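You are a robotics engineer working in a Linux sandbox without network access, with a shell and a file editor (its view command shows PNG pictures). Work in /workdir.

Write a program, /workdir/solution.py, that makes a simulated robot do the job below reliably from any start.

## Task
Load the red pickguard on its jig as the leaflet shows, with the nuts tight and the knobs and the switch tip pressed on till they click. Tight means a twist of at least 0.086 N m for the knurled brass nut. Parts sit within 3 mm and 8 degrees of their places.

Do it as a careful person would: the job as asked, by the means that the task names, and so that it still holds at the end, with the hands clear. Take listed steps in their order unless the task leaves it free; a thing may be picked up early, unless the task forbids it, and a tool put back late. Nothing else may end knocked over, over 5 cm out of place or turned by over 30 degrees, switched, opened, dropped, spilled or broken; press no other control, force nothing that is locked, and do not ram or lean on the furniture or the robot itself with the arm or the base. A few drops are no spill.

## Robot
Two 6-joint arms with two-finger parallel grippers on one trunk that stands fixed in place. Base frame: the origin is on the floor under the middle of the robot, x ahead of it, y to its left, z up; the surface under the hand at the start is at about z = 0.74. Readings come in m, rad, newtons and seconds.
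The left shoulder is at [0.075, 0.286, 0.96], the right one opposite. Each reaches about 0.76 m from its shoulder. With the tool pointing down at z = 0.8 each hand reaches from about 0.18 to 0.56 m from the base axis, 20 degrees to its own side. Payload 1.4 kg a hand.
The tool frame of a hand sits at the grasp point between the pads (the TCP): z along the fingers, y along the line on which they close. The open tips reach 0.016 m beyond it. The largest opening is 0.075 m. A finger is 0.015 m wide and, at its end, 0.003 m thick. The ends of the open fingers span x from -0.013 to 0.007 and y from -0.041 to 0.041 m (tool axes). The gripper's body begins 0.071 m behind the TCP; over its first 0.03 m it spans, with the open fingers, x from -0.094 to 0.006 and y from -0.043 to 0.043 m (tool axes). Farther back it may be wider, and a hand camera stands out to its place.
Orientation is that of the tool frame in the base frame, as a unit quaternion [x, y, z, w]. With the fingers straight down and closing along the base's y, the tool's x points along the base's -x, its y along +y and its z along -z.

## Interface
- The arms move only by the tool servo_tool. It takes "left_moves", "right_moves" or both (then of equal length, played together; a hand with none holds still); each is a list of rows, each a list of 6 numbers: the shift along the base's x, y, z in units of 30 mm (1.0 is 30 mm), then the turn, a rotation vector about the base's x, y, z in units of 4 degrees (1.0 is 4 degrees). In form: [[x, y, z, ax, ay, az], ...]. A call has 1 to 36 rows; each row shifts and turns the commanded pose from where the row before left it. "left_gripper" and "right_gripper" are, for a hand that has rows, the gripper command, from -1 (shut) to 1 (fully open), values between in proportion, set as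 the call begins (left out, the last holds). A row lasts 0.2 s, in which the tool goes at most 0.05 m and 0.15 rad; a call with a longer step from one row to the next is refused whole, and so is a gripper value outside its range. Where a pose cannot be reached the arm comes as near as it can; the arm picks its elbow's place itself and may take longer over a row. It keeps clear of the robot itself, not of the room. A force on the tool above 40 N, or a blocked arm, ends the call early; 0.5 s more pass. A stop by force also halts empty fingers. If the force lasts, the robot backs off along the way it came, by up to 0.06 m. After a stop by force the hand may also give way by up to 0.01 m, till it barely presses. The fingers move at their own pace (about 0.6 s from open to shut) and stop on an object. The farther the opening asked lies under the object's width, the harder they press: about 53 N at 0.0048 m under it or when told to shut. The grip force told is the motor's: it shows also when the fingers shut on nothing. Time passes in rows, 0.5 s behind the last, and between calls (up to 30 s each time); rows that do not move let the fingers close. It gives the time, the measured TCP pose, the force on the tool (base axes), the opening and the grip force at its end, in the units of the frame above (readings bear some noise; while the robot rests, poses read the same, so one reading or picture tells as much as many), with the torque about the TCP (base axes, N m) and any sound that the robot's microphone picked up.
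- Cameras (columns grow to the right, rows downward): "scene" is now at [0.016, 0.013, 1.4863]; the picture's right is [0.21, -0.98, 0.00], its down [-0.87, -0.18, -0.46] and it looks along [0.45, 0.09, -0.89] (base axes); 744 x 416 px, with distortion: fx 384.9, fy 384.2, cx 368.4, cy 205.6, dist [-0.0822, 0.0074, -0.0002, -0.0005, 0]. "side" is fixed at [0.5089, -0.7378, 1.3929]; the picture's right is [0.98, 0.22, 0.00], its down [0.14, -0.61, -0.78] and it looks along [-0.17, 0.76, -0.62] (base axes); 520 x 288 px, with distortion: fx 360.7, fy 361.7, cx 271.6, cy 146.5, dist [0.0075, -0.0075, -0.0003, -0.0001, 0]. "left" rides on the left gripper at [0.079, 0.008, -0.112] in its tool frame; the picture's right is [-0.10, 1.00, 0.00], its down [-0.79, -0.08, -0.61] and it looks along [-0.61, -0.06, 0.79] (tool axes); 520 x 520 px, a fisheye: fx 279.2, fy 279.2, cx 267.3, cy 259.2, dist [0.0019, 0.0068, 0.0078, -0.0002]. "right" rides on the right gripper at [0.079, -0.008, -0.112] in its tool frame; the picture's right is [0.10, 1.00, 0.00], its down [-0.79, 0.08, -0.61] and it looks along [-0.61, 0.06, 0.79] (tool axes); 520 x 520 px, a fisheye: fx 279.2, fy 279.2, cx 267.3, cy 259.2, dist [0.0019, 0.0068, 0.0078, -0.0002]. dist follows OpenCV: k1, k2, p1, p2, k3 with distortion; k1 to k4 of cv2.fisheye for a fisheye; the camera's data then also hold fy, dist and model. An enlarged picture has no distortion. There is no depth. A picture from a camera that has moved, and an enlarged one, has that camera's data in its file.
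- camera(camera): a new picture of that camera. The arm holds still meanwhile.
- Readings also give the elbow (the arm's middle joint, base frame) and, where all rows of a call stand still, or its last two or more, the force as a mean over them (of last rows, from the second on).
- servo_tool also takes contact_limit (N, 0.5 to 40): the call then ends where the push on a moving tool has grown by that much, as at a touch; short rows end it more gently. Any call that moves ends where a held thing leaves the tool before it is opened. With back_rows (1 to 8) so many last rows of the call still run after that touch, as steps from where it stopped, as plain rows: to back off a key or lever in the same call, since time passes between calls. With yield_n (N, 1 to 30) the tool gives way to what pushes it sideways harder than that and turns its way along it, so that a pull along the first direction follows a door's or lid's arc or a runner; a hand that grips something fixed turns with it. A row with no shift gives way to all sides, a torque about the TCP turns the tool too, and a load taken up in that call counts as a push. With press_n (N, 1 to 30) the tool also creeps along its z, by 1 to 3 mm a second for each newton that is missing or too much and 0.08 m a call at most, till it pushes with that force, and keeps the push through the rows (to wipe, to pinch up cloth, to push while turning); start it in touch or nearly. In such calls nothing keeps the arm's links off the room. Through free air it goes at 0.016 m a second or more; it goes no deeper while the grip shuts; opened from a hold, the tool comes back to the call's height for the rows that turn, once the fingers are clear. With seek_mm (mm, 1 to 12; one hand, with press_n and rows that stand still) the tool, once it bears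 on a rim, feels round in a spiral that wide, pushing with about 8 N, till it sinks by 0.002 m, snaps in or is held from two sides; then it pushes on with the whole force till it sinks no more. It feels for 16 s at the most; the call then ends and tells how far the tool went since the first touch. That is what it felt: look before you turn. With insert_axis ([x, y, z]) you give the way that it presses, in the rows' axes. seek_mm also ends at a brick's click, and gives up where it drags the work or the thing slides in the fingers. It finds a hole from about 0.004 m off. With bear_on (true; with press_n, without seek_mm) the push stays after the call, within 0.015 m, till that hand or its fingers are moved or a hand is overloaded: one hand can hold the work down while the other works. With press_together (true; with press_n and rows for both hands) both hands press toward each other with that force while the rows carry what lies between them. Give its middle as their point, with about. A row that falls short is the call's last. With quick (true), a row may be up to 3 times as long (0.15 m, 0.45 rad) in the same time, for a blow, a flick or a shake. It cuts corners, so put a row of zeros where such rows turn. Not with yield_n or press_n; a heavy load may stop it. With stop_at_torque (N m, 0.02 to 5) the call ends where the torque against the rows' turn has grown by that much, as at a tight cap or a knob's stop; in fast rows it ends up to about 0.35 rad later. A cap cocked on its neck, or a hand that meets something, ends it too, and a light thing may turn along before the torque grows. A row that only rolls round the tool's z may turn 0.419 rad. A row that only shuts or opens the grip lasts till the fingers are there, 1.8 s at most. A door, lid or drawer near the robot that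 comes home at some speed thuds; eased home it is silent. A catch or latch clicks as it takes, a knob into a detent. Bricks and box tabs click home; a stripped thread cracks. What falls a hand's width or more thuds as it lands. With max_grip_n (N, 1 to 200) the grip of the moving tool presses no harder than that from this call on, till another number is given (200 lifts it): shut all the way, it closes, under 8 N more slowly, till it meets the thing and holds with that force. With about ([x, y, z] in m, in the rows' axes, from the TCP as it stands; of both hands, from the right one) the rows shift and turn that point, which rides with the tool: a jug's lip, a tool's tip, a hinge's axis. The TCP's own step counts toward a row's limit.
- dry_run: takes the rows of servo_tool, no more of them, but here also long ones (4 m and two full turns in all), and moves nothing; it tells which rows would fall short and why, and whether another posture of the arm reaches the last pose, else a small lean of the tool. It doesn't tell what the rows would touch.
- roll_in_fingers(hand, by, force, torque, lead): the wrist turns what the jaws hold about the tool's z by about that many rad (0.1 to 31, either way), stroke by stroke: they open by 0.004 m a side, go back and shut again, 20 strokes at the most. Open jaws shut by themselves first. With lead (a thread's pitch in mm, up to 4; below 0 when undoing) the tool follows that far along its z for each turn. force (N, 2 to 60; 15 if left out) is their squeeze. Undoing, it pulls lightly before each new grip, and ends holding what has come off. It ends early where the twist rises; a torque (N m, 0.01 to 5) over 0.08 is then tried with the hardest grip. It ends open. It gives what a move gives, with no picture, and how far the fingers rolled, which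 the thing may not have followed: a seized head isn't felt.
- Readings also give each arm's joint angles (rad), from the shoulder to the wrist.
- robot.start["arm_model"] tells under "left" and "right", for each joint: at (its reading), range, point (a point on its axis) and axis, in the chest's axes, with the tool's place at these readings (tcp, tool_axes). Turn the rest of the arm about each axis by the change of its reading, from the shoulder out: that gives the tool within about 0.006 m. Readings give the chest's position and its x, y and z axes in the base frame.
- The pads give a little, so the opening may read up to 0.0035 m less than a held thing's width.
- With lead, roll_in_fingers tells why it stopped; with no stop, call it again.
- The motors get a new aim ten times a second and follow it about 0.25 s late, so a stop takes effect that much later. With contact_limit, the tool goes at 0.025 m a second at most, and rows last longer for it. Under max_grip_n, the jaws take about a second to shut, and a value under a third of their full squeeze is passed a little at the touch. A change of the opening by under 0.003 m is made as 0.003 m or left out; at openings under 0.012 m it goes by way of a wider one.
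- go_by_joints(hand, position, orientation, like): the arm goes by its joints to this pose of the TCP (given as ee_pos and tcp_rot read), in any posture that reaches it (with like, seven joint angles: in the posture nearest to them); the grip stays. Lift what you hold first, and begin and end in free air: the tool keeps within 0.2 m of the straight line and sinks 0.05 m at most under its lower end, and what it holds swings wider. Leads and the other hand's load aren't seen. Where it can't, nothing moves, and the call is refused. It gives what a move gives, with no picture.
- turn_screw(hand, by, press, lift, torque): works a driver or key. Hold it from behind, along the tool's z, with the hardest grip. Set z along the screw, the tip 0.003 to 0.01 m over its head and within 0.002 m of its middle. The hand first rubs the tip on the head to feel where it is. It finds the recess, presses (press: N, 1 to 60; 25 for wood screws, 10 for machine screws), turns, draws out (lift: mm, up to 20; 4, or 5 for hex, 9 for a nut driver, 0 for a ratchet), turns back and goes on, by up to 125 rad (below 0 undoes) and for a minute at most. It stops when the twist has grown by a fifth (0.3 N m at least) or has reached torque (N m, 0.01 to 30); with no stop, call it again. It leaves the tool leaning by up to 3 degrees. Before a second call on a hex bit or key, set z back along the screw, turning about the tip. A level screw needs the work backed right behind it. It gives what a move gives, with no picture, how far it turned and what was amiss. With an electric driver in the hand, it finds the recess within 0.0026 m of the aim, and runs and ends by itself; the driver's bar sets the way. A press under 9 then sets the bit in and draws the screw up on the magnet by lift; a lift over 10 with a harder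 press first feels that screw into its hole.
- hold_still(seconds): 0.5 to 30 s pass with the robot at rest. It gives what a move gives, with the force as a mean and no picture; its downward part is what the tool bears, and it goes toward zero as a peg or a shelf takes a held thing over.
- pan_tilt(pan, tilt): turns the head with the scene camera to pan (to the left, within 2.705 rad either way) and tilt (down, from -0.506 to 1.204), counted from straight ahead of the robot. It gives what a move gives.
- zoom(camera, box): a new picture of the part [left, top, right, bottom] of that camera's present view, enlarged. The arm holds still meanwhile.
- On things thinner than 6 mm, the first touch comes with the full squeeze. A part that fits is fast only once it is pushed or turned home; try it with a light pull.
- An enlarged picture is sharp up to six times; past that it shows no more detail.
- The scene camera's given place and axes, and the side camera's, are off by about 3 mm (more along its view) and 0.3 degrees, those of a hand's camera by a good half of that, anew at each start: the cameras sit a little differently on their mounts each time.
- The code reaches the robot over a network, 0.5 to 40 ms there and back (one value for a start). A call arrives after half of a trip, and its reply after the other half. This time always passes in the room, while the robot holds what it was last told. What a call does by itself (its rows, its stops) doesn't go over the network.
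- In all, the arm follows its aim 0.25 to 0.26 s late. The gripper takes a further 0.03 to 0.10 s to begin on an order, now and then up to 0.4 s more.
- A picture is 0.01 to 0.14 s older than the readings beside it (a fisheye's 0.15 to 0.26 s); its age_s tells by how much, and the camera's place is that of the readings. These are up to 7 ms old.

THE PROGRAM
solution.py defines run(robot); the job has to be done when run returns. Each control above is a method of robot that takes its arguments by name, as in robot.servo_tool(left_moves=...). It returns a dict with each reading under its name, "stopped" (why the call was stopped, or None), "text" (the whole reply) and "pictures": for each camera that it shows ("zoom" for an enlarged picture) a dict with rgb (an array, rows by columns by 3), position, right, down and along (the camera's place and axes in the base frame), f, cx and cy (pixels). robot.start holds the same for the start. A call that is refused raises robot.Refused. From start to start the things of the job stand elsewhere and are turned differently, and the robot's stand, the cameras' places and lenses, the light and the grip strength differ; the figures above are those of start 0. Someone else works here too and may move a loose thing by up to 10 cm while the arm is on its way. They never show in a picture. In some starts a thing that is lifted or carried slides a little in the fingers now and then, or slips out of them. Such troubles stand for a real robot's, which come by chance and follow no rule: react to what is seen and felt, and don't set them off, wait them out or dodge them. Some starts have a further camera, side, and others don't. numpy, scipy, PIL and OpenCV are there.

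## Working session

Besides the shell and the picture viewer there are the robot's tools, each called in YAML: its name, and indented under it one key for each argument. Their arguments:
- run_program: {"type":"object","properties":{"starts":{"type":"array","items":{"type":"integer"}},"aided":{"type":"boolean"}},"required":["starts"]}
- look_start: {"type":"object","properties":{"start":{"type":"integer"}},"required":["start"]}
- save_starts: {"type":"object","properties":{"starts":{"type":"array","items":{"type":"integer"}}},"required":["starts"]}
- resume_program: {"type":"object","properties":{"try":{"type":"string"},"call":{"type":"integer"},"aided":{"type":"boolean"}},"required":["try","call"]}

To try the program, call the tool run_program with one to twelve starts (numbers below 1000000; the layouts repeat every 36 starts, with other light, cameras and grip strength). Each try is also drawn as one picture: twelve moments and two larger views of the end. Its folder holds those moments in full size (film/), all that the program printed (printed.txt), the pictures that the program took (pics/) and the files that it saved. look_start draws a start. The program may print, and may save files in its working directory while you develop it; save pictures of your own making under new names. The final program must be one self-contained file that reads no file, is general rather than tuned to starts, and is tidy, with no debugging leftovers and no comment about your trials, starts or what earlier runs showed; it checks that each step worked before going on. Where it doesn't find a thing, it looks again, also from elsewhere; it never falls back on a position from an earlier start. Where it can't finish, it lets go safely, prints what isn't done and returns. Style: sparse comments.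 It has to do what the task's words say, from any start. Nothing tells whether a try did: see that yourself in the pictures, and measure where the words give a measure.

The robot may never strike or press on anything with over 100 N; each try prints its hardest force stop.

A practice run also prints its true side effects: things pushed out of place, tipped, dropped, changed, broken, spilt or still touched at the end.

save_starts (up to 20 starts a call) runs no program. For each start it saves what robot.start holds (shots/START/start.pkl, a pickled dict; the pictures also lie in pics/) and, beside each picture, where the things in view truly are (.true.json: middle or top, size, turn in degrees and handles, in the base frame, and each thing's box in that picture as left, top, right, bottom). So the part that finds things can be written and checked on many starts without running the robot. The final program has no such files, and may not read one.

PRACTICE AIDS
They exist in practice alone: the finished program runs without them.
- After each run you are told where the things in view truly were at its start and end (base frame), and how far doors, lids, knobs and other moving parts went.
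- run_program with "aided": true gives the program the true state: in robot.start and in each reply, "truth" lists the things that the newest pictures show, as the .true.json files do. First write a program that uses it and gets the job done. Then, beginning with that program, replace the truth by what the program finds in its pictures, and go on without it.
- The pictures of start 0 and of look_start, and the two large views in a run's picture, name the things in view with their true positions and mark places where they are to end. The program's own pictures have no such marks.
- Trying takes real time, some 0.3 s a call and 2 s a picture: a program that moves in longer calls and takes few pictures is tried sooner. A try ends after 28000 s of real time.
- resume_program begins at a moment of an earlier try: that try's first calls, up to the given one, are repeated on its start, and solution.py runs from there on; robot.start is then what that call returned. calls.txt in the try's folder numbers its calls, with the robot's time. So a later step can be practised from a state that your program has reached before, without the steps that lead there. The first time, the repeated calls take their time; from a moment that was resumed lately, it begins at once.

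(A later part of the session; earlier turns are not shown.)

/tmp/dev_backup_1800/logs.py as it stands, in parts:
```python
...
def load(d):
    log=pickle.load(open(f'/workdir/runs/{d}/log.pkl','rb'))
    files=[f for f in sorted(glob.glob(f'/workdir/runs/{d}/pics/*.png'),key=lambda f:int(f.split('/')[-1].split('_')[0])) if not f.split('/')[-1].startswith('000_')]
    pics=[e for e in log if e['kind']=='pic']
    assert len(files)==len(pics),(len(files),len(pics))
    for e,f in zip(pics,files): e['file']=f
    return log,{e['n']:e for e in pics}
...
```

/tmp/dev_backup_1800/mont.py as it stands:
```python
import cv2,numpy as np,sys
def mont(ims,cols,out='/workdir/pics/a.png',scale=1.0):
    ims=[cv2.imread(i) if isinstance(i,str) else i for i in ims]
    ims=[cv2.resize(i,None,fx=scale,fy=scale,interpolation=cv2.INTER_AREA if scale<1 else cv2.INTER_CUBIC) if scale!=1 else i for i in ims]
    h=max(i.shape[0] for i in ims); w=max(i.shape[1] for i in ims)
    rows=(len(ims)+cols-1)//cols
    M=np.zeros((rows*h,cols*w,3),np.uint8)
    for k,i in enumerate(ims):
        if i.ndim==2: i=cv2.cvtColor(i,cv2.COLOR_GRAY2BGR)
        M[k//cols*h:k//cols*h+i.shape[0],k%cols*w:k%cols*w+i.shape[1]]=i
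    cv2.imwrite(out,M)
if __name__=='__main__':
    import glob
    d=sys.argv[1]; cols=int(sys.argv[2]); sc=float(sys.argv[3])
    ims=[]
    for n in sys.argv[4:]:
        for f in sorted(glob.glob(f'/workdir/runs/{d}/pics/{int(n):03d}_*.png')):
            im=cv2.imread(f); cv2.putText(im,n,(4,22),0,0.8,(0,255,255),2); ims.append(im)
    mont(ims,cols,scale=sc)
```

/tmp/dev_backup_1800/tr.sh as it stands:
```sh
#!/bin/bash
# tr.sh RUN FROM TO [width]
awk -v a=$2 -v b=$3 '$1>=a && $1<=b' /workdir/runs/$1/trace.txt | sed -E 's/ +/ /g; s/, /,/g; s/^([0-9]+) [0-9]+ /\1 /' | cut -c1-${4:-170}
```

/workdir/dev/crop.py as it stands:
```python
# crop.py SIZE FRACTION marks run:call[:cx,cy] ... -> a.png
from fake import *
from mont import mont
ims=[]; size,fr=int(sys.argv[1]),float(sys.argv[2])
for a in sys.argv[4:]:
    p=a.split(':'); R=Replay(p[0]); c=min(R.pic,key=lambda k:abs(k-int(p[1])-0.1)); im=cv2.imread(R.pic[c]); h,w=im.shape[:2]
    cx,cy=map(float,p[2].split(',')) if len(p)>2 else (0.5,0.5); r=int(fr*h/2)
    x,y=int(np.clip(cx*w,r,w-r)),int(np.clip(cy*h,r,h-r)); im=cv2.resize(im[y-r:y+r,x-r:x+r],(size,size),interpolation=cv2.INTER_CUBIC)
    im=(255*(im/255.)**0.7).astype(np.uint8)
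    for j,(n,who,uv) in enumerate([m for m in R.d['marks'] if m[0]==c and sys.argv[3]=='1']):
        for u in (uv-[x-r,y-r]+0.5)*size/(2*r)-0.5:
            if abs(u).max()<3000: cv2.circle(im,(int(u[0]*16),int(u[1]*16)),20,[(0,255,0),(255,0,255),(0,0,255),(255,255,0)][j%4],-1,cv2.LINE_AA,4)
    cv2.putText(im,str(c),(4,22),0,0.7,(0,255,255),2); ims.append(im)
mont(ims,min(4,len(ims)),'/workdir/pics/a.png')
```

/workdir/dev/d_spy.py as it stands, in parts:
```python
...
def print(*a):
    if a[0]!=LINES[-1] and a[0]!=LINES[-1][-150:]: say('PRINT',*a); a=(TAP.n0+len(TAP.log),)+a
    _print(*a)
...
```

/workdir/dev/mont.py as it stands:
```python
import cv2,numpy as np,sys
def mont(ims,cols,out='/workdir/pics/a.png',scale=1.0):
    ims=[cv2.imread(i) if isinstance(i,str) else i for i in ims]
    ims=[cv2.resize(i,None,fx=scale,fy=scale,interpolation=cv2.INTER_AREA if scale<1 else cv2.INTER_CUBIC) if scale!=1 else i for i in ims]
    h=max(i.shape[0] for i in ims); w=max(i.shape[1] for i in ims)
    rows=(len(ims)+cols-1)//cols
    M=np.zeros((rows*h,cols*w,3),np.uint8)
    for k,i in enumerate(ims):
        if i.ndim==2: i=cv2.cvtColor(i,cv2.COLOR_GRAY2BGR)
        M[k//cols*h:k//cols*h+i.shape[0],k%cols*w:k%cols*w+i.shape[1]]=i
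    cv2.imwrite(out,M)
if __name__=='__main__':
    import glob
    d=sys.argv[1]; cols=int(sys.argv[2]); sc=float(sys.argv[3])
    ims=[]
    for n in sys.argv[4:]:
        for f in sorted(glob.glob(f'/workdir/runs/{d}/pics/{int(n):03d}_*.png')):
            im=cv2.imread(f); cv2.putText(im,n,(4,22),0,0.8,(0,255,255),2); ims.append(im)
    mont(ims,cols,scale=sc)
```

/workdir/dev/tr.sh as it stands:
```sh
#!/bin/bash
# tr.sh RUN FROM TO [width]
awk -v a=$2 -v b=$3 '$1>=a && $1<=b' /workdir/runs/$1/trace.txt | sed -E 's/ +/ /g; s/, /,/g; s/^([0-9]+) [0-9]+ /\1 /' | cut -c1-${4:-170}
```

View /workdir/pics/a.png

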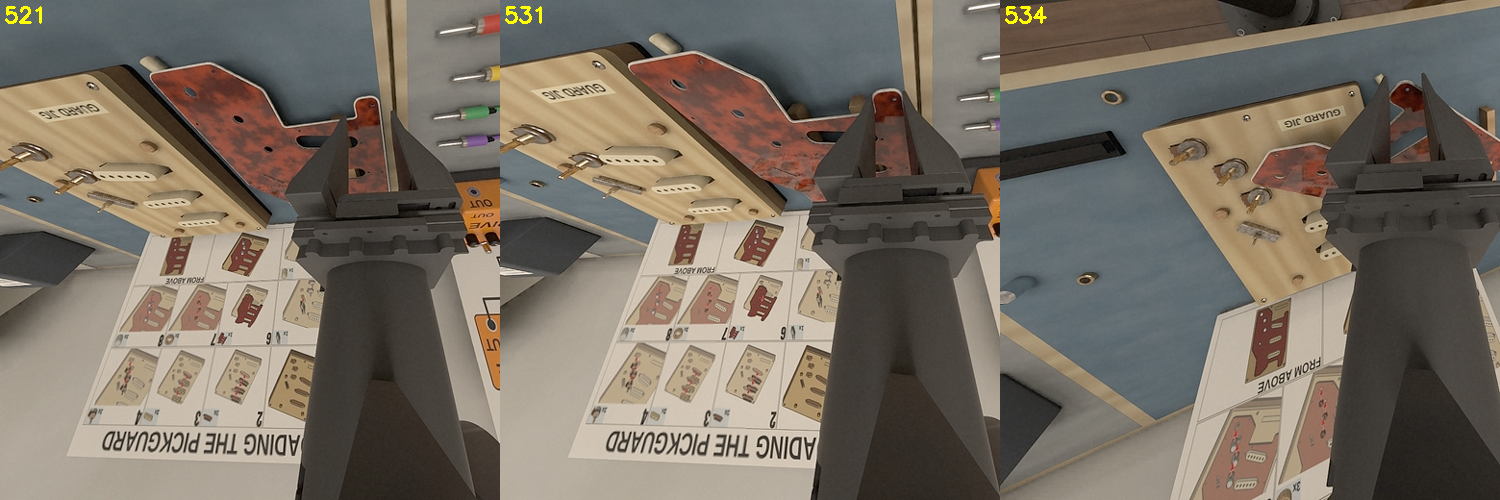

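```bash
cd /workdir/dev; python crop.py 700 0.55 0 039_start73:531:0.65,0.3 039_start73:534:0.65,0.3; sed -n '/^GUARD/,/^STAND/p' p4_things.py | cut -c1-200; grep -n "Grip" p4_things.py | cut -c1-220
```

```text
GUARD_FACE = np.array([
    [136.8, 87.7], [80.5, 99.3], [-85.7, 99.3], [-85.7, 75.8], [-64, 75.8], [-64, -7.2], [-108.8, -7.2],
    [-138.2, -38.6], [-138.2, -100.5], [24.5, -100.5], [74.6, -62.4], [136.8, -62.4], [136.8, -30.2],
    [119.4, 4.8], [107.1, 4.8], [107.1, 63.9], [136.8, 63.9]])


def jig_shape():
    marks = [mark(box(296, 220), 0, 1, 6.0), mark(rectangle(-127, -113, 11.3, 86.6), 0, 0, 5.0)]
    marks += [mark(placed(tapered(42.5, 11, 27.1, 4.3), *spot), 0, -1, 3.0) for spot in COIL_SPOTS]
    for spot in POT_SPOTS:
        marks += [mark(placed(ring(12.9, 12)[2:11], *spot), 0, -1, 3.0, closed=False),
                  mark(placed(rectangle(10, 19, -9.5, 9.5), *spot), 0, -1, 3.0, closed=False)]
    marks += [mark(placed(box(40.9, 13), *SWITCH_SPOT), 0, -1, 3.0)] + [mark(ring(7, 16, peg), 5) for peg in PEGS]
    return Shape([], marks, bulk=[prism(box(296, 220), -30, 0)] + [prism(ring(7, 12, peg), 0, 5) for peg in PEGS])


def guard_shape():
    marks = [mark(GUARD_FACE, 2.3, -1, 4.0), mark(placed(box(30, 4.4), *SWITCH_SPOT), 2.3)]
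    marks += [mark(placed(stadium(71.8, 19.6, 6), *spot), 2.3, 0, 3.0) for spot in COIL_SPOTS]
    marks += [mark(ring(5.1, 12, spot[:2]), 2.3) for spot in POT_SPOTS]
    pieces = [[0, 1, 2, 3, 16], [4, 5, 14, 15], [5, 6, 7, 8, 9, 10], [5, 10, 11, 12, 13]]
    return Shape([], marks, bulk=[prism(GUARD_FACE[piece], 0, 2.3) for piece in pieces])


def leaflet_shape():
    face = np.array([[0, -211, 0], [153, -211, 261], [153, 211, 261], [0, 211, 0]], float)
    normal = unit(np.array([-261, 0, 153.0]))
    rim = [row for a, b in zip(face, np.roll(face, -1, 0)) for row in line_samples(a, b, 8.0, 1, normal, normal, 1)]
    depths = (0, 4, 10, 18, 28, 40, 60, 90, 120, 153)
    slices = [[[x, y, z] for x in pair for y in (-211, 211) for z in (-1, x * 261 / 153)] for pair in zip(depths, depths[1:])]
    return Shape([], [np.array(rim)], bulk=slices + [prism(rectangle(153, 200, -211, 211), 0, 261)])


def lying(kind, tilt, period, grips):
    R = rot(np.radians(tilt))
    corners = kind.shape.corners @ R.T
    rest = pose(-np.r_[(corners.min(0) + corners.max(0))[:2] / 2, corners[:, 2].min()], R)
    return Kind("lying " + kind.name, kind.shape.moved(rest), period, kind.colour, grips, kind, rest)


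def hollow(outline):
    return mark(outline, 0, -1, face=(0, 0, -1))


def along(*places):
    return [(x, 0) for x in places]


def across(*places):
    return [(0, y) for y in places]


# A grip: directions of closing in degrees, width, height of the fingertips, and places on the part, in mm.
# From a cost of 1 on it only serves to fetch a part that can't be taken otherwise.
Grip = namedtuple("Grip", "directions width tips places cost", defaults=(along(0), 0.0))
# A kind's colour is in tones against the jig's wood.
# A part that lies is a kind of its own, which a quarter turn makes the upright one.
Kind = namedtuple("Kind", "name shape period colour grips upright rest", defaults=(None, (), None, None))
ROUND, ACROSS, LENGTHWISE = tuple(range(0, 360, 15)), (90, 270), (0, 180)
ASKEW = (60, 75, 105, 120, 240, 255, 285, 300)
MIDDLE, ENDS = along(0, -10, 10), along(0, -10, 10, -18, 18, -25, 25)

JIG = Kind("jig", jig_shape(), 2 * PI)
LEAFLET = Kind("leaflet", leaflet_shape(), 2 * PI)
STAND = Kind("stand", Shape([prism(box(196, 118), -22, -0.5)], step=50), 2 * PI)
GUARD = Kind("pickguard", guard_shape(), 2 * PI, None, [Grip((87, 267), 25.5, -3, ((-78, 87.5),))])
COIL = Kind("coil", Shape(
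    [prism(tapered(42, 10.5, 27, 4.2), 0, 2.5), prism(stadium(64.8, 13.2), 2.5, 16.6), prism(stadium(65.3, 13.6), 16.6, 18)],
    [mark(ring(2.65, 10, (x, 0)), 18.7, 1) for x in POLES], creases=False),
    PI, (-1.1, -0.16, 0.07), [Grip(ACROSS, 14, 11.5, MIDDLE), Grip(LENGTHWISE, 65.6, 11.5, cost=0.3),
                              Grip(ACROSS, 14, 13.5, ENDS, 1.0), Grip(LENGTHWISE, 65.6, 13.5, cost=1.2),
                              Grip(ASKEW, 21, 13, ENDS, 2.0)])
COVER = Kind("cover", Shape(
    [loft((stadium(70.7, 18.6), 0), (stadium(70.7, 18.6), 17), (stadium(68.7, 16.6), 18.05))],
    [mark(ring(2.57, 10, (x, 0)), 18.05, -1) for x in POLES] + [hollow(stadium(66.4, 14.3))]),
    PI, (-0.02, -0.16, 0.02), [Grip(ACROSS, 18.4, 8, MIDDLE), Grip(LENGTHWISE, 70.4, 8, cost=0.7),
                               Grip(ACROSS, 18.4, 12.5, ENDS, 1.0), Grip(LENGTHWISE, 70.4, 12.5, cost=1.5),
                               Grip(ASKEW, 26, 12, ENDS, 2.0)])
POT = Kind("pot", Shape(
    [lathe((11.8, 0), (11.8, 10.6)), lathe((11.7, 10.6), (11.7, 13.5)), prism(rectangle(6, 18.2, -9.1, 9.1), 8.3, 10.6),
     lathe((4.7, 13.5), (4.7, 21.6), n=16), lathe((2.9, 21.6), (2.9, 34.9), (2.2, 36), n=12)]),
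    2 * PI, (-0.5, -0.14, 0.06), [Grip(ROUND[12:], 9.5, 15.3), Grip(ROUND[:12], 9.5, 15.3, cost=0.5), Grip(ROUND, 5.8, 25, cost=1.0)])
SWITCH = Kind("switch", Shape(
    [prism(box(39.7, 11.9), 4, 19.5), prism(box(39.7, 11.9), 19.5, 28.9), prism(box(49.9, 12), 28.9, 29.7),
     prism(box(6.7, 2), 29.7, 36.8), lathe((1.4, 36.8), (1.4, 45.1), (0.5, 45.7), n=10)], bulk=[prism(box(38, 10), 0, 4)]),
    PI, (-0.5, -0.29, 0.01), [Grip(ACROSS, 12, 24, MIDDLE), Grip(LENGTHWISE, 50, 25, cost=0.5),
                             Grip(ASKEW, 19, 24, along(0, -14, 14), 2.0)])
NUT = Kind("nut", Shape([lathe((7.5, 0), (7.5, 4.4), (7.0, 5))], [mark(ring(4.9, 16), 5), mark(ring(7.0, 28), 5)]),
           0, (-0.58, -0.17, 0.03), [Grip(ROUND, 15, 0.6)])
KNOB = Kind("knob", Shape([lathe((9.5, 0), (9.5, 15.5), (8.25, 17.3), (4, 18.7))],
                          [mark(ring(9.5, 28), 15.5), mark(ring(8.25, 28), 17.3), hollow(ring(3.2, 14))]),
            0, (-0.23, -0.36, 0.05), [Grip(ROUND, 19, 4), Grip(ROUND, 19, 11, cost=1.0)])
TIP = Kind("switch tip", Shape([lathe((5.3, 0), (5.9, 0.7), (5.9, 13.9), (4.8, 15.7), (2.3, 16.9), n=20)],
                                 [hollow(ring(1.7, 10)), hollow(ring(2.5, 10))], step=1.5, creases=False),
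           0, (0.06, -0.16, 0.02), [Grip(ROUND, 11.8, 3)])
LYING_TIP = lying(TIP, (0, 90, 0), 2 * PI, [Grip(ACROSS, 11.8, 1, along(0, 2, 4, 6)), Grip(LENGTHWISE, 16.9, 1, cost=1.0),
                                              Grip(ROUND, 18.5, 1, cost=2.0)])
LYING_COIL = lying(COIL, (102, 0, 0), 2 * PI, [Grip(LENGTHWISE, 65.6, 3, across(-2, -4)), Grip(ACROSS, 19, 6, MIDDLE, 0.3)])
LYING_COVER = lying(COVER, (90, 0, 0), 2 * PI, [Grip(LENGTHWISE, 70.4, 3, across(0, -3)), Grip(ACROSS, 18, 8, MIDDLE, 0.3)])
LYING_KNOB = lying(KNOB, (0, 90, 0), 2 * PI, [Grip(ACROSS, 19, 3, along(0, 2, 4)), Grip(LENGTHWISE, 18.7, 4, cost=1.0)])
NUT_ON_EDGE = lying(NUT, (0, 90, 0), PI, [Grip(ACROSS, 15, 0.6, along(0, 4.4, 5))])
NUT_UPSIDE_DOWN = lying(NUT_ON_EDGE, (0, 90, 0), 0, [Grip(ACROSS, 15, 0.6, along(0, 1)), Grip(ROUND, 15, 0.6, cost=0.3)])._replace(shape=NUT.shape)
PARTS = (COIL, COVER, SWITCH, POT, KNOB, NUT, LYING_TIP, TIP)
FALLEN = (LYING_COIL, LYING_COVER, LYING_KNOB, NUT_ON_EDGE,
          lying(SWITCH, (90, 0, 0), 2 * PI, [Grip(LENGTHWISE, 39.7, 1, across(10, 13))]),
          lying(POT, (88.9, 14.1, 0), 2 * PI, [Grip((9, 189), 9.5, 8, [(-1.7, -1.2)])]),
          lying(POT, (-88.9, 14.1, 0), 2 * PI, [Grip((171, 351), 9.5, 8, [(-1.7, 1.2)])])._replace(name="pot on its other side"))
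OVERTURNED = (lying(LYING_COIL, (78, 0, 0), PI, [Grip(LENGTHWISE, 65.6, 3), Grip(ACROSS, 21, 12, MIDDLE, 0.3)]),
              lying(LYING_COVER, (90, 0, 0), PI, [Grip(LENGTHWISE, 70.4, 3), Grip(ACROSS, 18.4, 8, MIDDLE, 0.3)]),
              lying(LYING_KNOB, (0, 90, 0), 0, [Grip(ACROSS, 19, 5), Grip(ROUND, 19, 5, cost=0.3)]),
              lying(LYING_TIP, (0, 90, 0), 0, [Grip(ACROSS, 11.8, 5), Grip(ROUND, 11.8, 5, cost=0.3)]))
SHINY = (POT.name, SWITCH.name, NUT.name, KNOB.name)
TOPS = {"jig": 0.0, "pickguard": 0.0023, "bar": 0.014}


def part_name(kind):
    return part_name(kind.upright) if kind.upright else kind.name


class Thing:
    def __init__(self, kind, T):
        self.name, self.seat, self.unsure = part_name(kind), None, bool(kind.upright)
        self.become(kind, T)

    def become(self, kind, T):
        self.kind, self.shape, self.pose = kind, kind.shape, T

    def centre(self):
        return apply(self.pose, self.shape.centre)

    def near(self, things, distance):
        return any(norm(thing.centre() - self.centre()) < distance for thing in things)


FINGER_SIDE = np.array([[7, 16], [-3, 16], [-55, -36], [-94, -48], [-94, -71], [7, -71]], float)


def finger_thickness(x, z):
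    return np.interp(16 - z, [0, 25, 60, 87], [3, 8, 27, 27])


def finger_solid():
    inner = [[x, 0, z] for x, z in FINGER_SIDE[[0, 1, 2, 5]]] + [[-55, 0, -71]]
    return Solid(inner + [[7, 3, 16], [-3, 3, 16], [7, 30, -45], [-55, 22, -45], [7, 30, -71]])


FINGER = finger_solid()
PALM = Solid(prism(rectangle(-96, 8, -65, 65), -220, -64))


def hand_hides(eye, pts, opening):
    """Which points, in the tool's axes, lie behind the fingers or the palm."""
    hidden = PALM.hides(eye, pts, 0.002)
    for flip in ([1, 1, 1], [1, -1, 1]):
        shift = [0, opening / 2, 0]
        hidden |= FINGER.hides(eye * flip - shift, pts * flip - shift, 0.0012)
    return hidden


def hand_points():
    """Points on the hand in mm, and for each how far it moves with the opening."""
    rim = np.vstack([np.linspace(a, b, n, endpoint=False) for a, b, n in zip(
        FINGER_SIDE, np.roll(FINGER_SIDE, -1, 0), (3, 9, 4, 2, 4, 1))] + [[[7, z] for z in (-45, -30, -15, -5, 3, 9, 13)]])
    fingers = [[x, s * y, z, s / 2] for x, z in rim for s in (1, -1) for y in (0, finger_thickness(x, z))]
    body = [[x, y, z, 0] for x in (-94, -60, -27, 6) for y in np.array([-43, -15, 15, 43]) * (1.3 if x > -90 else 1)
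            for z in (-71, -101)]
    body += [[x, y, z, 0] for z, r in ((-125, 32), (-165, 42), (-205, 45)) for x, y in ring(r, 8, (-44, 0))]
    body += [[x, y, z, 0] for x in (64, 94) for y in (-22, 0, 22) for z in (-103, -133)] + [[35, 0, -115, 0]]
    return np.array(fingers + body, float)


def finger_edges():
    """The outline of the two dark fingertips when they are fully open."""
    lines = np.array([[-23, 0.33, -4, -4, -0.16, 15], [-2, 0.23, 16, 5, 0.23, 16], [6.1, 0.2, 16, 6.1, 2.2, 16], [6, 3.2, 13, 6, 6.75, -7]])
    return np.array([row for side in (1, -1) for a, b in (lines.reshape(-1, 2, 3) + [0, 37.45, 0]) * [1, side, 1]
                     for row in line_samples(a, b, 1.0, side, (0, 0, 1), (0, 0, 1), 1)])


HAND, FINGER_EDGES = hand_points(), finger_edges()
FINGERTIP = np.array([0.002, 0.0, 0.016])
63:Grip = namedtuple("Grip", "directions width tips places cost", defaults=(along(0), 0.0))
76:GUARD = Kind("pickguard", guard_shape(), 2 * PI, None, [Grip((87, 267), 25.5, -3, ((-78, 87.5),))])
80:    PI, (-1.1, -0.16, 0.07), [Grip(ACROSS, 14, 11.5, MIDDLE), Grip(LENGTHWISE, 65.6, 11.5, cost=0.3),
81:                              Grip(ACROSS, 14, 13.5, ENDS, 1.0), Grip(LENGTHWISE, 65.6, 13.5, cost=1.2),
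82:                              Grip(ASKEW, 21, 13, ENDS, 2.0)])
86:    PI, (-0.02, -0.16, 0.02), [Grip(ACROSS, 18.4, 8, MIDDLE), Grip(LENGTHWISE, 70.4, 8, cost=0.7),
87:                               Grip(ACROSS, 18.4, 12.5, ENDS, 1.0), Grip(LENGTHWISE, 70.4, 12.5, cost=1.5),
88:                               Grip(ASKEW, 26, 12, ENDS, 2.0)])
92:    2 * PI, (-0.5, -0.14, 0.06), [Grip(ROUND[12:], 9.5, 15.3), Grip(ROUND[:12], 9.5, 15.3, cost=0.5), Grip(ROUND, 5.8, 25, cost=1.0)])
96:    PI, (-0.5, -0.29, 0.01), [Grip(ACROSS, 12, 24, MIDDLE), Grip(LENGTHWISE, 50, 25, cost=0.5),
97:                             Grip(ASKEW, 19, 24, along(0, -14, 14), 2.0)])
99:           0, (-0.58, -0.17, 0.03), [Grip(ROUND, 15, 0.6)])
102:            0, (-0.23, -0.36, 0.05), [Grip(ROUND, 19, 4), Grip(ROUND, 19, 11, cost=1.0)])
105:           0, (0.06, -0.16, 0.02), [Grip(ROUND, 11.8, 3)])
106:LYING_TIP = lying(TIP, (0, 90, 0), 2 * PI, [Grip(ACROSS, 11.8, 1, along(0, 2, 4, 6)), Grip(LENGTHWISE, 16.9, 1, cost=1.0),
107:                                              Grip(ROUND, 18.5, 1, cost=2.0)])
108:LYING_COIL = lying(COIL, (102, 0, 0), 2 * PI, [Grip(LENGTHWISE, 65.6, 3, across(-2, -4)), Grip(ACROSS, 19, 6, MIDDLE, 0.3)])
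109:LYING_COVER = lying(COVER, (90, 0, 0), 2 * PI, [Grip(LENGTHWISE, 70.4, 3, across(0, -3)), Grip(ACROSS, 18, 8, MIDDLE, 0.3)])
110:LYING_KNOB = lying(KNOB, (0, 90, 0), 2 * PI, [Grip(ACROSS, 19, 3, along(0, 2, 4)), Grip(LENGTHWISE, 18.7, 4, cost=1.0)])
111:NUT_ON_EDGE = lying(NUT, (0, 90, 0), PI, [Grip(ACROSS, 15, 0.6, along(0, 4.4, 5))])
112:NUT_UPSIDE_DOWN = lying(NUT_ON_EDGE, (0, 90, 0), 0, [Grip(ACROSS, 15, 0.6, along(0, 1)), Grip(ROUND, 15, 0.6, cost=0.3)])._replace(shape=NUT.shape)
115:          lying(SWITCH, (90, 0, 0), 2 * PI, [Grip(LENGTHWISE, 39.7, 1, across(10, 13))]),
116:          lying(POT, (88.9, 14.1, 0), 2 * PI, [Grip((9, 189), 9.5, 8, [(-1.7, -1.2)])]),
117:          lying(POT, (-88.9, 14.1, 0), 2 * PI, [Grip((171, 351), 9.5, 8, [(-1.7, 1.2)])])._replace(name="pot on its other side"))
118:OVERTURNED = (lying(LYING_COIL, (78, 0, 0), PI, [Grip(LENGTHWISE, 65.6, 3), Grip(ACROSS, 21, 12, MIDDLE, 0.3)]),
119:              lying(LYING_COVER, (90, 0, 0), PI, [Grip(LENGTHWISE, 70.4, 3), Grip(ACROSS, 18.4, 8, MIDDLE, 0.3)]),
120:              lying(LYING_KNOB, (0, 90, 0), 0, [Grip(ACROSS, 19, 5), Grip(ROUND, 19, 5, cost=0.3)]),
121:              lying(LYING_TIP, (0, 90, 0), 0, [Grip(ACROSS, 11.8, 5), Grip(ROUND, 11.8, 5, cost=0.3)]))
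```

View /workdir/pics/a.png

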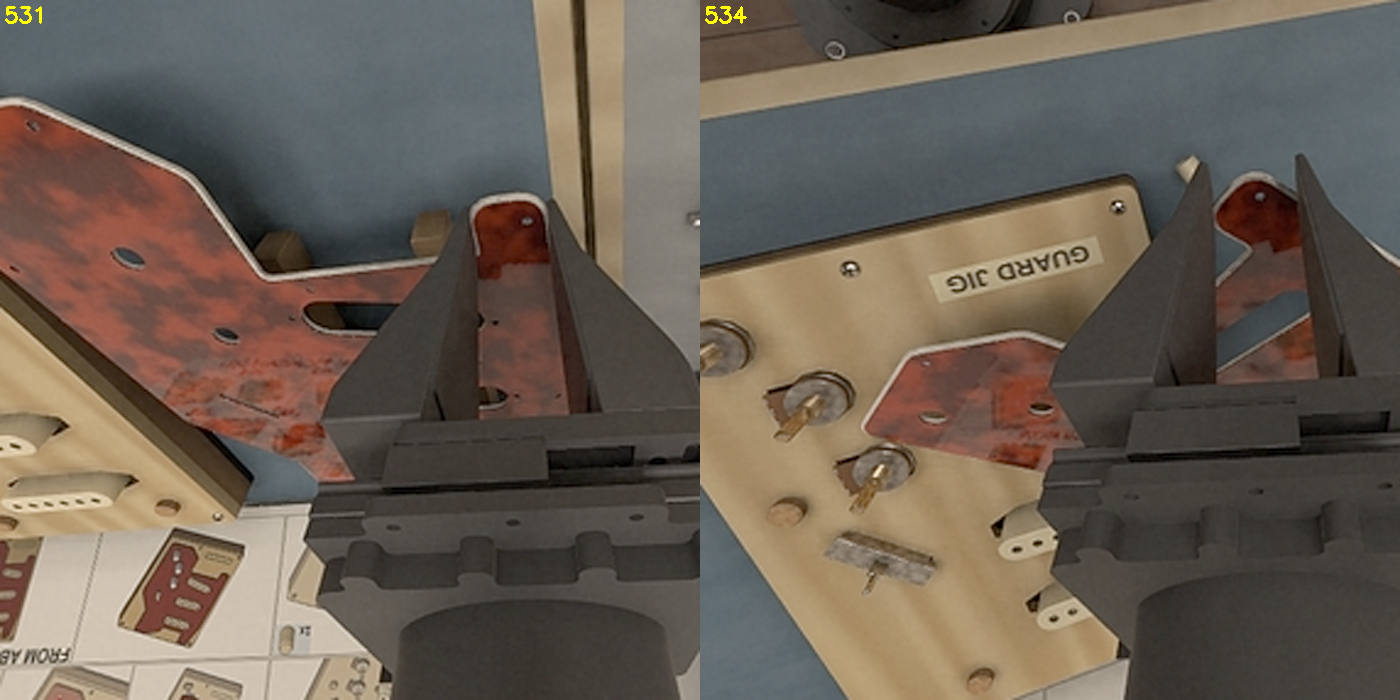

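View /workdir/runs/039_start73/film.png

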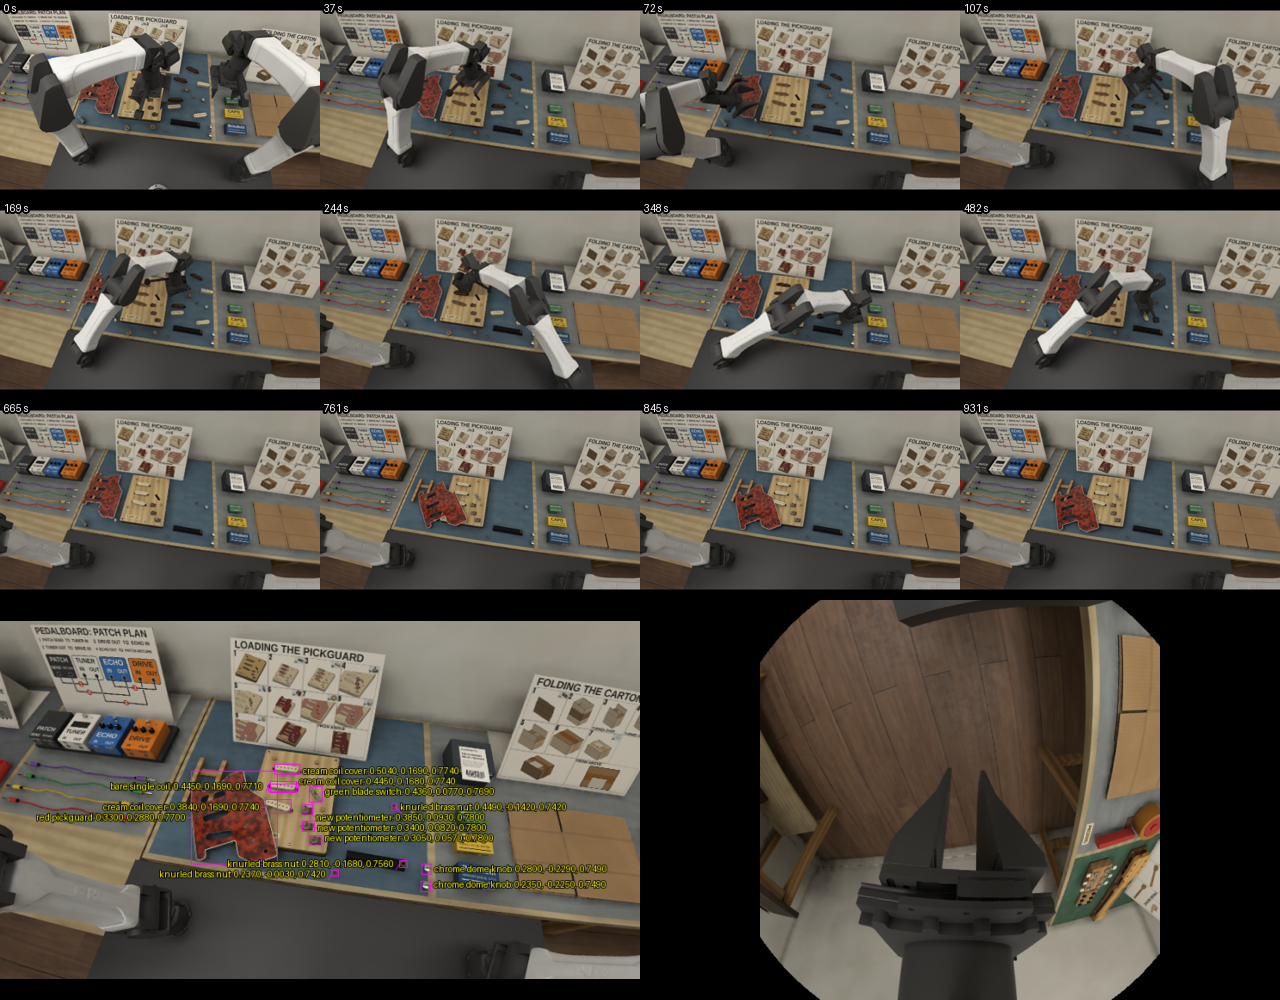

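```bash
cd /workdir/dev; cat jt.py | head -30; python - <<'E'
import pickle,numpy as np
d=pickle.load(open('/workdir/runs/039_start73/log.pkl','rb'))
print(d.keys() if hasattr(d,'keys') else type(d))
log=d['log'] if 'log' in d else None
print(type(log), len(log))
for i in range(527,540):
    e=log[i-1]
    print(i, e[0], {k:(len(v) if isinstance(v,list) and len(v)>4 else v) for k,v in e[1].items()} if e[0]=='servo_tool' else '')
    r=e[2]
    if isinstance(r,dict) and 'left_ee_pos' in r: print('   ',r['left_ee_pos'],r['left_width'],r['left_grip_force'],r['left_ft_force'],r['left_moment'],r.get('heard'),r['stopped'])
E
```

```text
# jt.py RUN side FROM TO : joint aims and readings, call by call (mrad)
from fake import *
m=load_solution()
def joints_log(run,side):
    R=Replay(run); a=m.Arm(R,side); aim=a.aim.copy(); out={}
    for i,(name,kw,r) in enumerate(R.d['log']):
        if name=='go_by_joints' and kw['hand']==side: aim=m.pose(kw['position'],m.Rotation.from_quat(kw['orientation']).as_matrix())
        rows=kw.get(side+'_moves')
        if rows:
            for row in rows:
                aim=m.pose(aim[:3,3]+np.array(row[:3])*0.03,m.rot(np.array(row[3:])*np.radians(4))@aim[:3,:3])
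        if side+'_ee_pos' in r:
            a.read(r); out[i+1]=(name,len(rows or []),m.ik(side,aim),a.q.copy(),r[side+'_ft_force'],r[side+'_moment'],r[side+'_width'])
    return out
if __name__=='__main__':
    L=joints_log(sys.argv[1],sys.argv[2]); a,b=int(sys.argv[3]),int(sys.argv[4]); q0=L[min(k for k in L if k>=a)][3]; print(q0.round(2))
    for k in L:
        if a<=k<=b: n,rows,aim,q,F,M,w=L[k]; print(k,rows,'aim',((aim-q0)*1e3).round(0).astype(int)[:6],'q',((q-q0)*1e3).round(0).astype(int),'gap',((aim-q)*1e3).round(0).astype(int),F)
dict_keys(['start', 'first', 'n0', 'log', 'marks', 'saved'])
<class 'list'> 667
527 servo_tool {'left_moves': [[0.143110433, 0.044779186, 0.175240157, 0.199808867, -0.113304167, 0.021803613]]}
    [0.3469, 0.466, 0.7738] 0.0391 0.0 [-0.8, -0.4, -0.1] [0.0, -0.01, -0.01] None None
528 servo_tool {'left_moves': [[0.0, 0.0, 0.0, 0.0, 0.0, 0.0]], 'left_gripper': -1.0, 'max_grip_n': 7}
    [0.3468, 0.4658, 0.7739] 0.027 5.8 [-0.5, -0.6, 0.1] [0.01, 0.0, -0.05] None None
529 servo_tool {'left_moves': [[0.0, 0.0, 0.0, 0.0, 0.0, 0.0]], 'left_gripper': -1.0, 'max_grip_n': 200}
    [0.346, 0.4659, 0.7741] 0.0248 53.7 [-0.3, -0.3, 0.9] [-0.01, -0.08, 0.0] None None
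530 servo_tool {'left_moves': 6}
    [0.345, 0.4651, 0.8002] 0.0247 53.3 [-0.5, -0.1, -2.0] [0.11, 0.07, 0.0] None None
531 zoom 
532 go_by_joints 
    [0.3446, 0.4664, 0.8002] 0.0247 52.5 [-0.2, 1.1, -0.4] [0.09, 0.08, -0.02] None None
533 servo_tool {'left_moves': 13}
    [0.2705, 0.2763, 0.8674] 0.027 48.8 [-10.6, 11.1, 5.9] [0.47, -0.09, 0.8] None None
534 zoom 
535 go_by_joints 
    [0.265, 0.2817, 0.872] 0.0231 53.5 [-2.1, 1.8, 0.9] [0.08, -0.02, 0.21] None None
536 servo_tool {'left_moves': 6}
    [0.2663, 0.2833, 0.8993] 0.0211 52.6 [-1.5, 0.4, -1.0] [0.07, -0.04, 0.05] None None
537 go_by_joints 
    [0.2664, 0.2844, 0.8994] 0.0211 52.5 [-0.4, 1.2, 0.1] [0.02, -0.01, 0.11] None None
538 servo_tool {'left_moves': 21}
    [0.267, 0.2851, 0.9428] 0.0 41.0 [0.2, 0.2, -0.5] [0.0, -0.05, 0.01] None stopped in row 4 (left hand): the held thing left the tool; the commanded pose is now the measured one
539 go_by_joints 
    [0.267, 0.2851, 0.9428] 0.0 40.8 [-0.2, 0.0, -0.2] [0.03, -0.02, -0.02] None None
```

```bash
cd /workdir/dev; grep -E "PICK|FAILED|SEATED|!|STEP|slide" ../runs/039_start89/trace.txt | sed -E 's/ +/ /g; s/, /,/g; s/^([0-9]+) [0-9]+ /\1 /' | cut -c1-200 | head -60
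```

```text
74 STEP 1 coil
74 PICK coil left [576.4,-42.9,740.0] w 14.0 lean 42 via [332.9,416.4]
90 ! servo_tool stopped in row 5 (left hand): the held thing left the tool; the commanded pose is now the measured one
90 FAILED Failed('the left arm was stopped')
106 STEP 1 coil
110 PICK coil left [571.6,-36.2,740.3] w 14.0 lean 42 via [332.9,416.4]
135 PICK coil left [334.1,417.5,740.0] w 65.6 lean 22 final
150 ! servo_tool stopped in row 20 (left hand): the held thing left the tool; the commanded pose is now the measured one
150 FAILED Failed('the left arm was stopped on its way')
154 STEP 1 coil
157 PICK coil left [602.6,220.9,760.1] w 65.6 lean 32 final
160 FAILED Failed('the coil is not where it was')
172 STEP 1 coil
176 PICK coil left [651.2,-31.4,740.3] w 65.6 lean 50 via [332.9,416.4]
237 PICK coil left [330.3,415.4,738.6] w 65.6 lean 22 final
574 FAILED Failed('the coil does not go into its place')
594 STEP 1 coil
597 PICK coil left [330.5,416.1,738.6] w 65.6 lean 22 final
933 FAILED Failed('the coil does not go into its place')
953 STEP 1 coil
956 PICK coil left [332.1,415.8,738.5] w 65.6 lean 32 final
971 ! servo_tool stopped in row 6 (left hand): the held thing left the tool; the commanded pose is now the measured one
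971 FAILED Failed('the left arm was stopped')
986 STEP 1 coil
989 PICK coil left [329.7,419.0,738.5] w 65.6 lean 22 final
1103 FAILED Failed('the left arm was stopped')
```

```bash
cd /workdir/runs; for r in 0[23]*_start*; do [ -f $r/trace.txt ] && awk -v r=$r '/STEP 11 /{on=1} on&&/FAILED/{f=f" | "$1" "substr($0,index($0,"Failed")+7,45)} on&&/see_held/&&!s{s=$0; sub(/.*see_held/,"",s); gsub(/ +/," ",s); gsub(/, /,",",s)} /SEATED pickguard/{ok=1; exit} END{if(on) print r, (ok?"ok":"NO"), s, substr(f,1,110)}' $r/trace.txt; done | tail -60
```

```text
030_start10 ok  sup 0.60 n 151 [0.8,0.8,0.3] [0.2,-0.5,1.6] 
030_start12 ok  sup 0.63 n 157 [0.6,0.9,0.0] [-0.2,-0.5,2.2] 
030_start13 ok  sup 0.65 n 152 [0.5,0.4,-0.1] [-1.3,-1.6,1.8] 
030_start3 ok  sup 0.44 n 200 [0.8,0.2,0.8] [-1.5,-3.6,0.7] 
030_start4 NO   | 411 'the pickguard is not where it was') | 426 'the pickguard is not where it was') | 441 'the pickguard is
030_start7 ok  sup 0.49 n 148 [0.8,-0.1,0.6] [-1.5,-1.4,1.4] 
036_start37 ok  sup 0.67 n 148 [-0.2,-0.2,-0.2] [-1.6,-1.3,2.4] 
036_start42 ok  sup 0.64 n 146 [0.3,0.3,-0.4] [-1.3,-1.9,2.3] 
036_start44 ok  sup 0.76 n 158 [-0.1,0.1,-0.1] [-0.4,-0.2,1.8] 
036_start47 ok  sup 0.68 n 147 [0.7,-0.1,0.4] [-0.7,-1.3,2.0] 
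036_start48 ok  sup 0.68 n 154 [0.2,-0.4,0.3] [-0.3,0.4,2.6] 
036_start51 ok  sup 0.62 n 145 [0.3,0.7,-0.4] [-1.5,-0.7,2.6] 
036_start52 ok  sup 0.50 n 168 [0.3,0.1,0.4] [-2.6,0.4,-0.1] 
036_start53 ok  sup 0.52 n 145 [0.8,0.1,0.4] [-2.0,-1.8,2.4] 
038_start40 ok  sup 0.35 n 187 [0.0,-0.4,0.2] [0.1,1.7,0.7] 
038_start43 ok  sup 0.45 n 162 [0.4,0.1,0.3] [-1.4,-1.0,0.6] 
038_start46 ok  sup 0.26 n 168 [0.1,0.1,-0.1] [0.3,-0.1,0.6] 
038_start74 NO  sup 0.13 n 166 [-0.0,-0.2,0.0] [-0.5,0.4,0.3]  | 807 'the fingers did not close on the pickguard') | 832 'the fingers did not close on the pickguard') | 908
038_start78 ok  sup 0.51 n 154 [0.1,-0.3,0.3] [-1.7,-0.8,1.1] 
038_start84 ok  sup 0.31 n 163 [0.8,0.3,0.4] [0.0,-0.5,1.6] 
038_start87 ok  sup 0.62 n 157 [1.1,0.7,0.3] [-1.1,-1.1,2.7] 
039_start110 ok  sup 0.50 n 177 [0.5,-0.5,-1.0] [-1.7,4.6,-0.6] 
039_start119 ok  sup 0.60 n 148 [0.0,0.0,0.2] [0.2,-0.9,-0.5] 
039_start73 NO  sup 0.52 n 152 [0.8,0.2,3.4] [2.3,-0.9,-0.9]  | 534 "it can't be made out how the pickguard lies  | 573 'the fingers did not close on the pickguard') | 603
039_start75 ok  sup 0.54 n 172 [0.7,-0.2,-0.6] [-1.1,2.5,-0.7] 
039_start77 ok  sup 0.67 n 154 [0.4,0.3,0.7] [0.8,0.9,-0.6] 
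039_start80 ok  sup 0.54 n 187 [0.2,-0.1,-0.2] [-1.5,5.1,0.2] 
039_start81 ok  sup 0.64 n 202 [-0.0,-0.2,-0.3] [0.0,0.1,0.5] 
039_start85 ok  sup 0.79 n 142 [0.0,0.0,0.1] [0.8,-0.9,-0.3] 
039_start86 ok  sup 0.60 n 144 [0.5,-0.2,0.1] [0.5,-0.1,-0.2] 
039_start88 ok  sup 0.46 n 176 [-0.0,-0.3,1.4] [-1.3,2.9,-0.6]  | 549 'the left arm was stopped on its way')
```

```bash
cd /workdir/dev; ./tr.sh 039_start89 84 91 150;  ./tr.sh 039_start89 146 172 190 | grep -v "fit match" ; python crop.py 400 1.0 0 039_start89:148 039_start89:154 039_start89:157 039_start89:160
```

```text
86 settle (3) err 0.5 at [0.3,-0.4,0.6] [-0.1,-0.5,0.1]
88 grip (1) 13.2
89 grip (1) 12.4
90 ! servo_tool stopped in row 5 (left hand): the held thing left the tool; the commanded pose is now the measured one
90 FAILED Failed('the left arm was stopped')
90 PRINT Trouble: the left arm was stopped
146 grip (1) 63.6
147 move (1) [-1.8,-1.2,-1.1] [-0.2,0.5,-0.1]
148 see_held sup 0.80 n 215 [-0.0,0.1,-0.2] [0.1,0.1,0.1]
150 ! servo_tool stopped in row 20 (left hand): the held thing left the tool; the commanded pose is now the measured one
150 FAILED Failed('the left arm was stopped on its way')
150 PRINT Trouble: the left arm was stopped on its way
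153 grip (1) 11.0
154 move (1) [0.4,0.0,-0.1] [0.0,-0.0,0.0]
154 STEP 1 coil
157 fit fit_mounted sup 0.75 n 164 [1.8,0.1,0.1] [-0.1,-0.2,0.1]
157 sight (1) 
157 fit resume sup 0.44 n 141 [-2.2,0.4,-1.9] [0.2,6.4,-0.2]
157 fit resume sup 0.43 n 143 [-3.1,0.4,-3.5] [-0.2,7.6,-0.4]
157 fit resume sup 0.26 n 187 [1.7,-0.0,0.4] [-4.9,-4.4,-1.5]
157 fit resume sup 0.30 n 219 [-0.5,0.4,-1.2] [-3.8,0.8,-1.4]
157 fit resume sup 0.28 n 144 [-1.2,0.5,-0.7] [0.1,2.9,0.2]
157 fit resume sup 0.30 n 152 [-1.8,-0.8,-1.8] [-0.9,-3.3,-2.1]
157 fit resume sup 0.29 n 159 [0.8,-0.7,0.1] [1.1,-7.6,-1.3]
157 fit resume sup 0.29 n 163 [0.9,-0.7,-0.1] [-0.9,-2.2,-1.7]
157 fit resume sup 0.29 n 142 [0.9,0.0,-0.3] [-1.8,0.6,-0.8]
157 fit resume sup 0.31 n 149 [0.5,0.6,0.2] [-2.6,-1.1,0.3]
157 fit resume sup 0.42 n 139 [-3.1,0.5,-3.5] [-4.8,7.5,1.6]
157 fit resume sup 0.42 n 140 [-3.6,0.3,-2.6] [-3.7,2.7,0.9]
157 fit resume sup 0.30 n 241 [-0.9,-0.2,1.7] [1.1,5.3,0.4]
157 fit resume sup 0.27 n 188 [-0.1,0.1,-0.3] [0.9,-3.5,-1.4]
157 fit resume sup 0.25 n 193 [-0.1,-0.4,-0.2] [1.6,-7.4,-1.2]
157 fit resume sup 0.26 n 197 [0.2,-0.4,-0.6] [-0.4,-2.2,-1.7]
157 fit resume sup 0.27 n 200 [0.5,-0.0,-0.7] [-5.0,-0.6,-1.9]
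157 fit resume sup 0.27 n 166 [-0.6,0.0,0.1] [-1.6,-0.4,0.8]
157 fit resume sup 0.26 n 178 [-0.8,-0.3,-0.1] [-0.2,-5.3,1.3]
157 fit resume sup 0.25 n 191 [0.9,0.2,0.2] [-3.5,-2.0,3.0]
157 fit resume sup 0.32 n 242 [-1.5,0.2,0.3] [-3.1,5.2,-1.3]
157 fit resume sup 0.35 n 241 [-1.7,0.3,1.2] [0.6,6.5,-2.8]
157 fit resume sup 0.31 n 221 [-0.6,0.4,-1.0] [3.7,0.7,-1.6]
157 fit resume sup 0.25 n 234 [0.6,0.2,0.2] [0.8,-7.6,-2.9]
157 fit resume sup 0.35 n 227 [1.8,-0.0,-0.5] [-2.4,-7.8,-0.8]
157 fit resume sup 0.34 n 224 [2.0,-0.8,-1.4] [0.7,-10.1,0.3]
157 fit resume sup 0.25 n 222 [0.2,-0.9,-1.2] [-2.0,-1.0,3.7]
157 fit resume sup 0.31 n 241 [-1.3,-0.2,-0.2] [-3.8,7.3,1.4]
157 resume (3) RESUMED
157 PICK coil left [602.6,220.9,760.1] w 65.6 lean 32 final
160 FAILED Failed('the coil is not where it was')
160 PRINT Trouble: the coil is not where it was
172 fit find_large sup 0.65 n 489 [0.4,1.4,-0.6] [-0.1,0.1,-0.0]
172 fit find_large sup 0.70 n 86 [-1.5,-0.1,0.1] [0.0,-0.0,-0.8]
172 fit find_large sup 0.46 n 96 [-0.9,-1.9,-0.0] [-0.0,-0.0,0.6]
172 survey (11) jig [522.9,186.4,770.0] pickgua(523,435,761|-0) coil(651,-31,740|84) coil(777,-83,740|122) cover(644,-159,740|67) cover(472,-175,740|72) cover(578,-168,740|92) switch(343,503
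172 look_round (0) pickgua(523,435,761|-0) coil(651,-31,740|84) coil(777,-83,740|122) cover(644,-159,740|67) cover(472,-175,740|72) cover(578,-168,740|92) switch(343,503,740|96) pot(457,22,7
172 STEP 1 coil
```

View /workdir/pics/a.png

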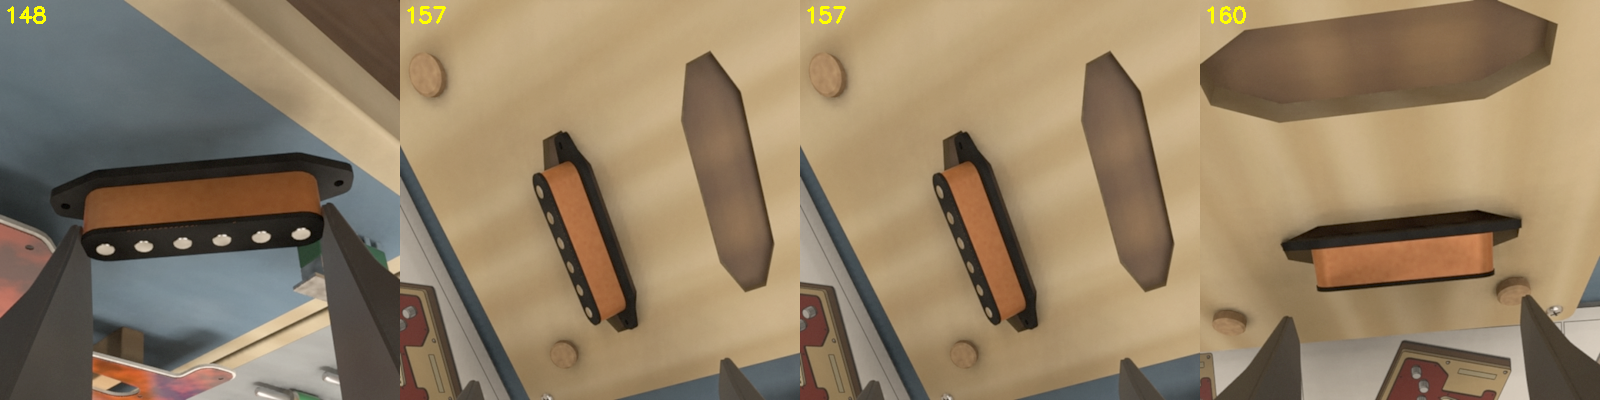

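```bash
cd /workdir/runs; for r in 03[0-9]_start*; do [ -f $r/trace.txt ] && awk -v r=$r '/ PICK /{p=$4" "$5; for(i=1;i<=NF;i++) if($i=="w") p=p" w"$(i+1)" lean"$(i+3); pc=$1} /held thing left/{h=($0~/thud/)?"thud":""; match($0,/row [0-9]+/); print r, $1, p, substr($0,RSTART,RLENGTH), h, "(+"$1-pc")"}' $r/trace.txt; done; ls -d 03[0-9]_start* | wc -l
```

```text
030_start0 123 coil left w14.0 lean42 row 6  (+8)
030_start12 180 cover right w18.4 lean42 row 10  (+9)
036_start36 359 pot right w9.5 lean-0 row 7  (+9)
036_start42 1860 switch tip w11.8 lean12 row 36  (+275)
036_start44 1348 lying switch w11.8 lean-30 row 15 thud (+12)
036_start48 549 pot right w9.5 lean-0 row 9  (+245)
038_start40 486 nut left w15.0 lean-0 row 6  (+9)
038_start78 73 coil left w65.6 lean32 row 6  (+17)
038_start87 78 coil left w65.6 lean42 row 12  (+21)
039_start108 285 cover right w18.4 lean42 row 15 thud (+16)
039_start73 538 pickguard left w25.5 lean-0 row 4  (+20)
039_start80 200 coil right w21.0 lean42 row 1  (+18)
039_start86 85 coil left w14.0 lean22 row 6  (+11)
039_start89 90 coil left w14.0 lean42 row 5  (+16)
039_start89 150 coil left w65.6 lean22 row 20  (+15)
039_start89 971 coil left w65.6 lean32 row 6  (+15)
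60
```

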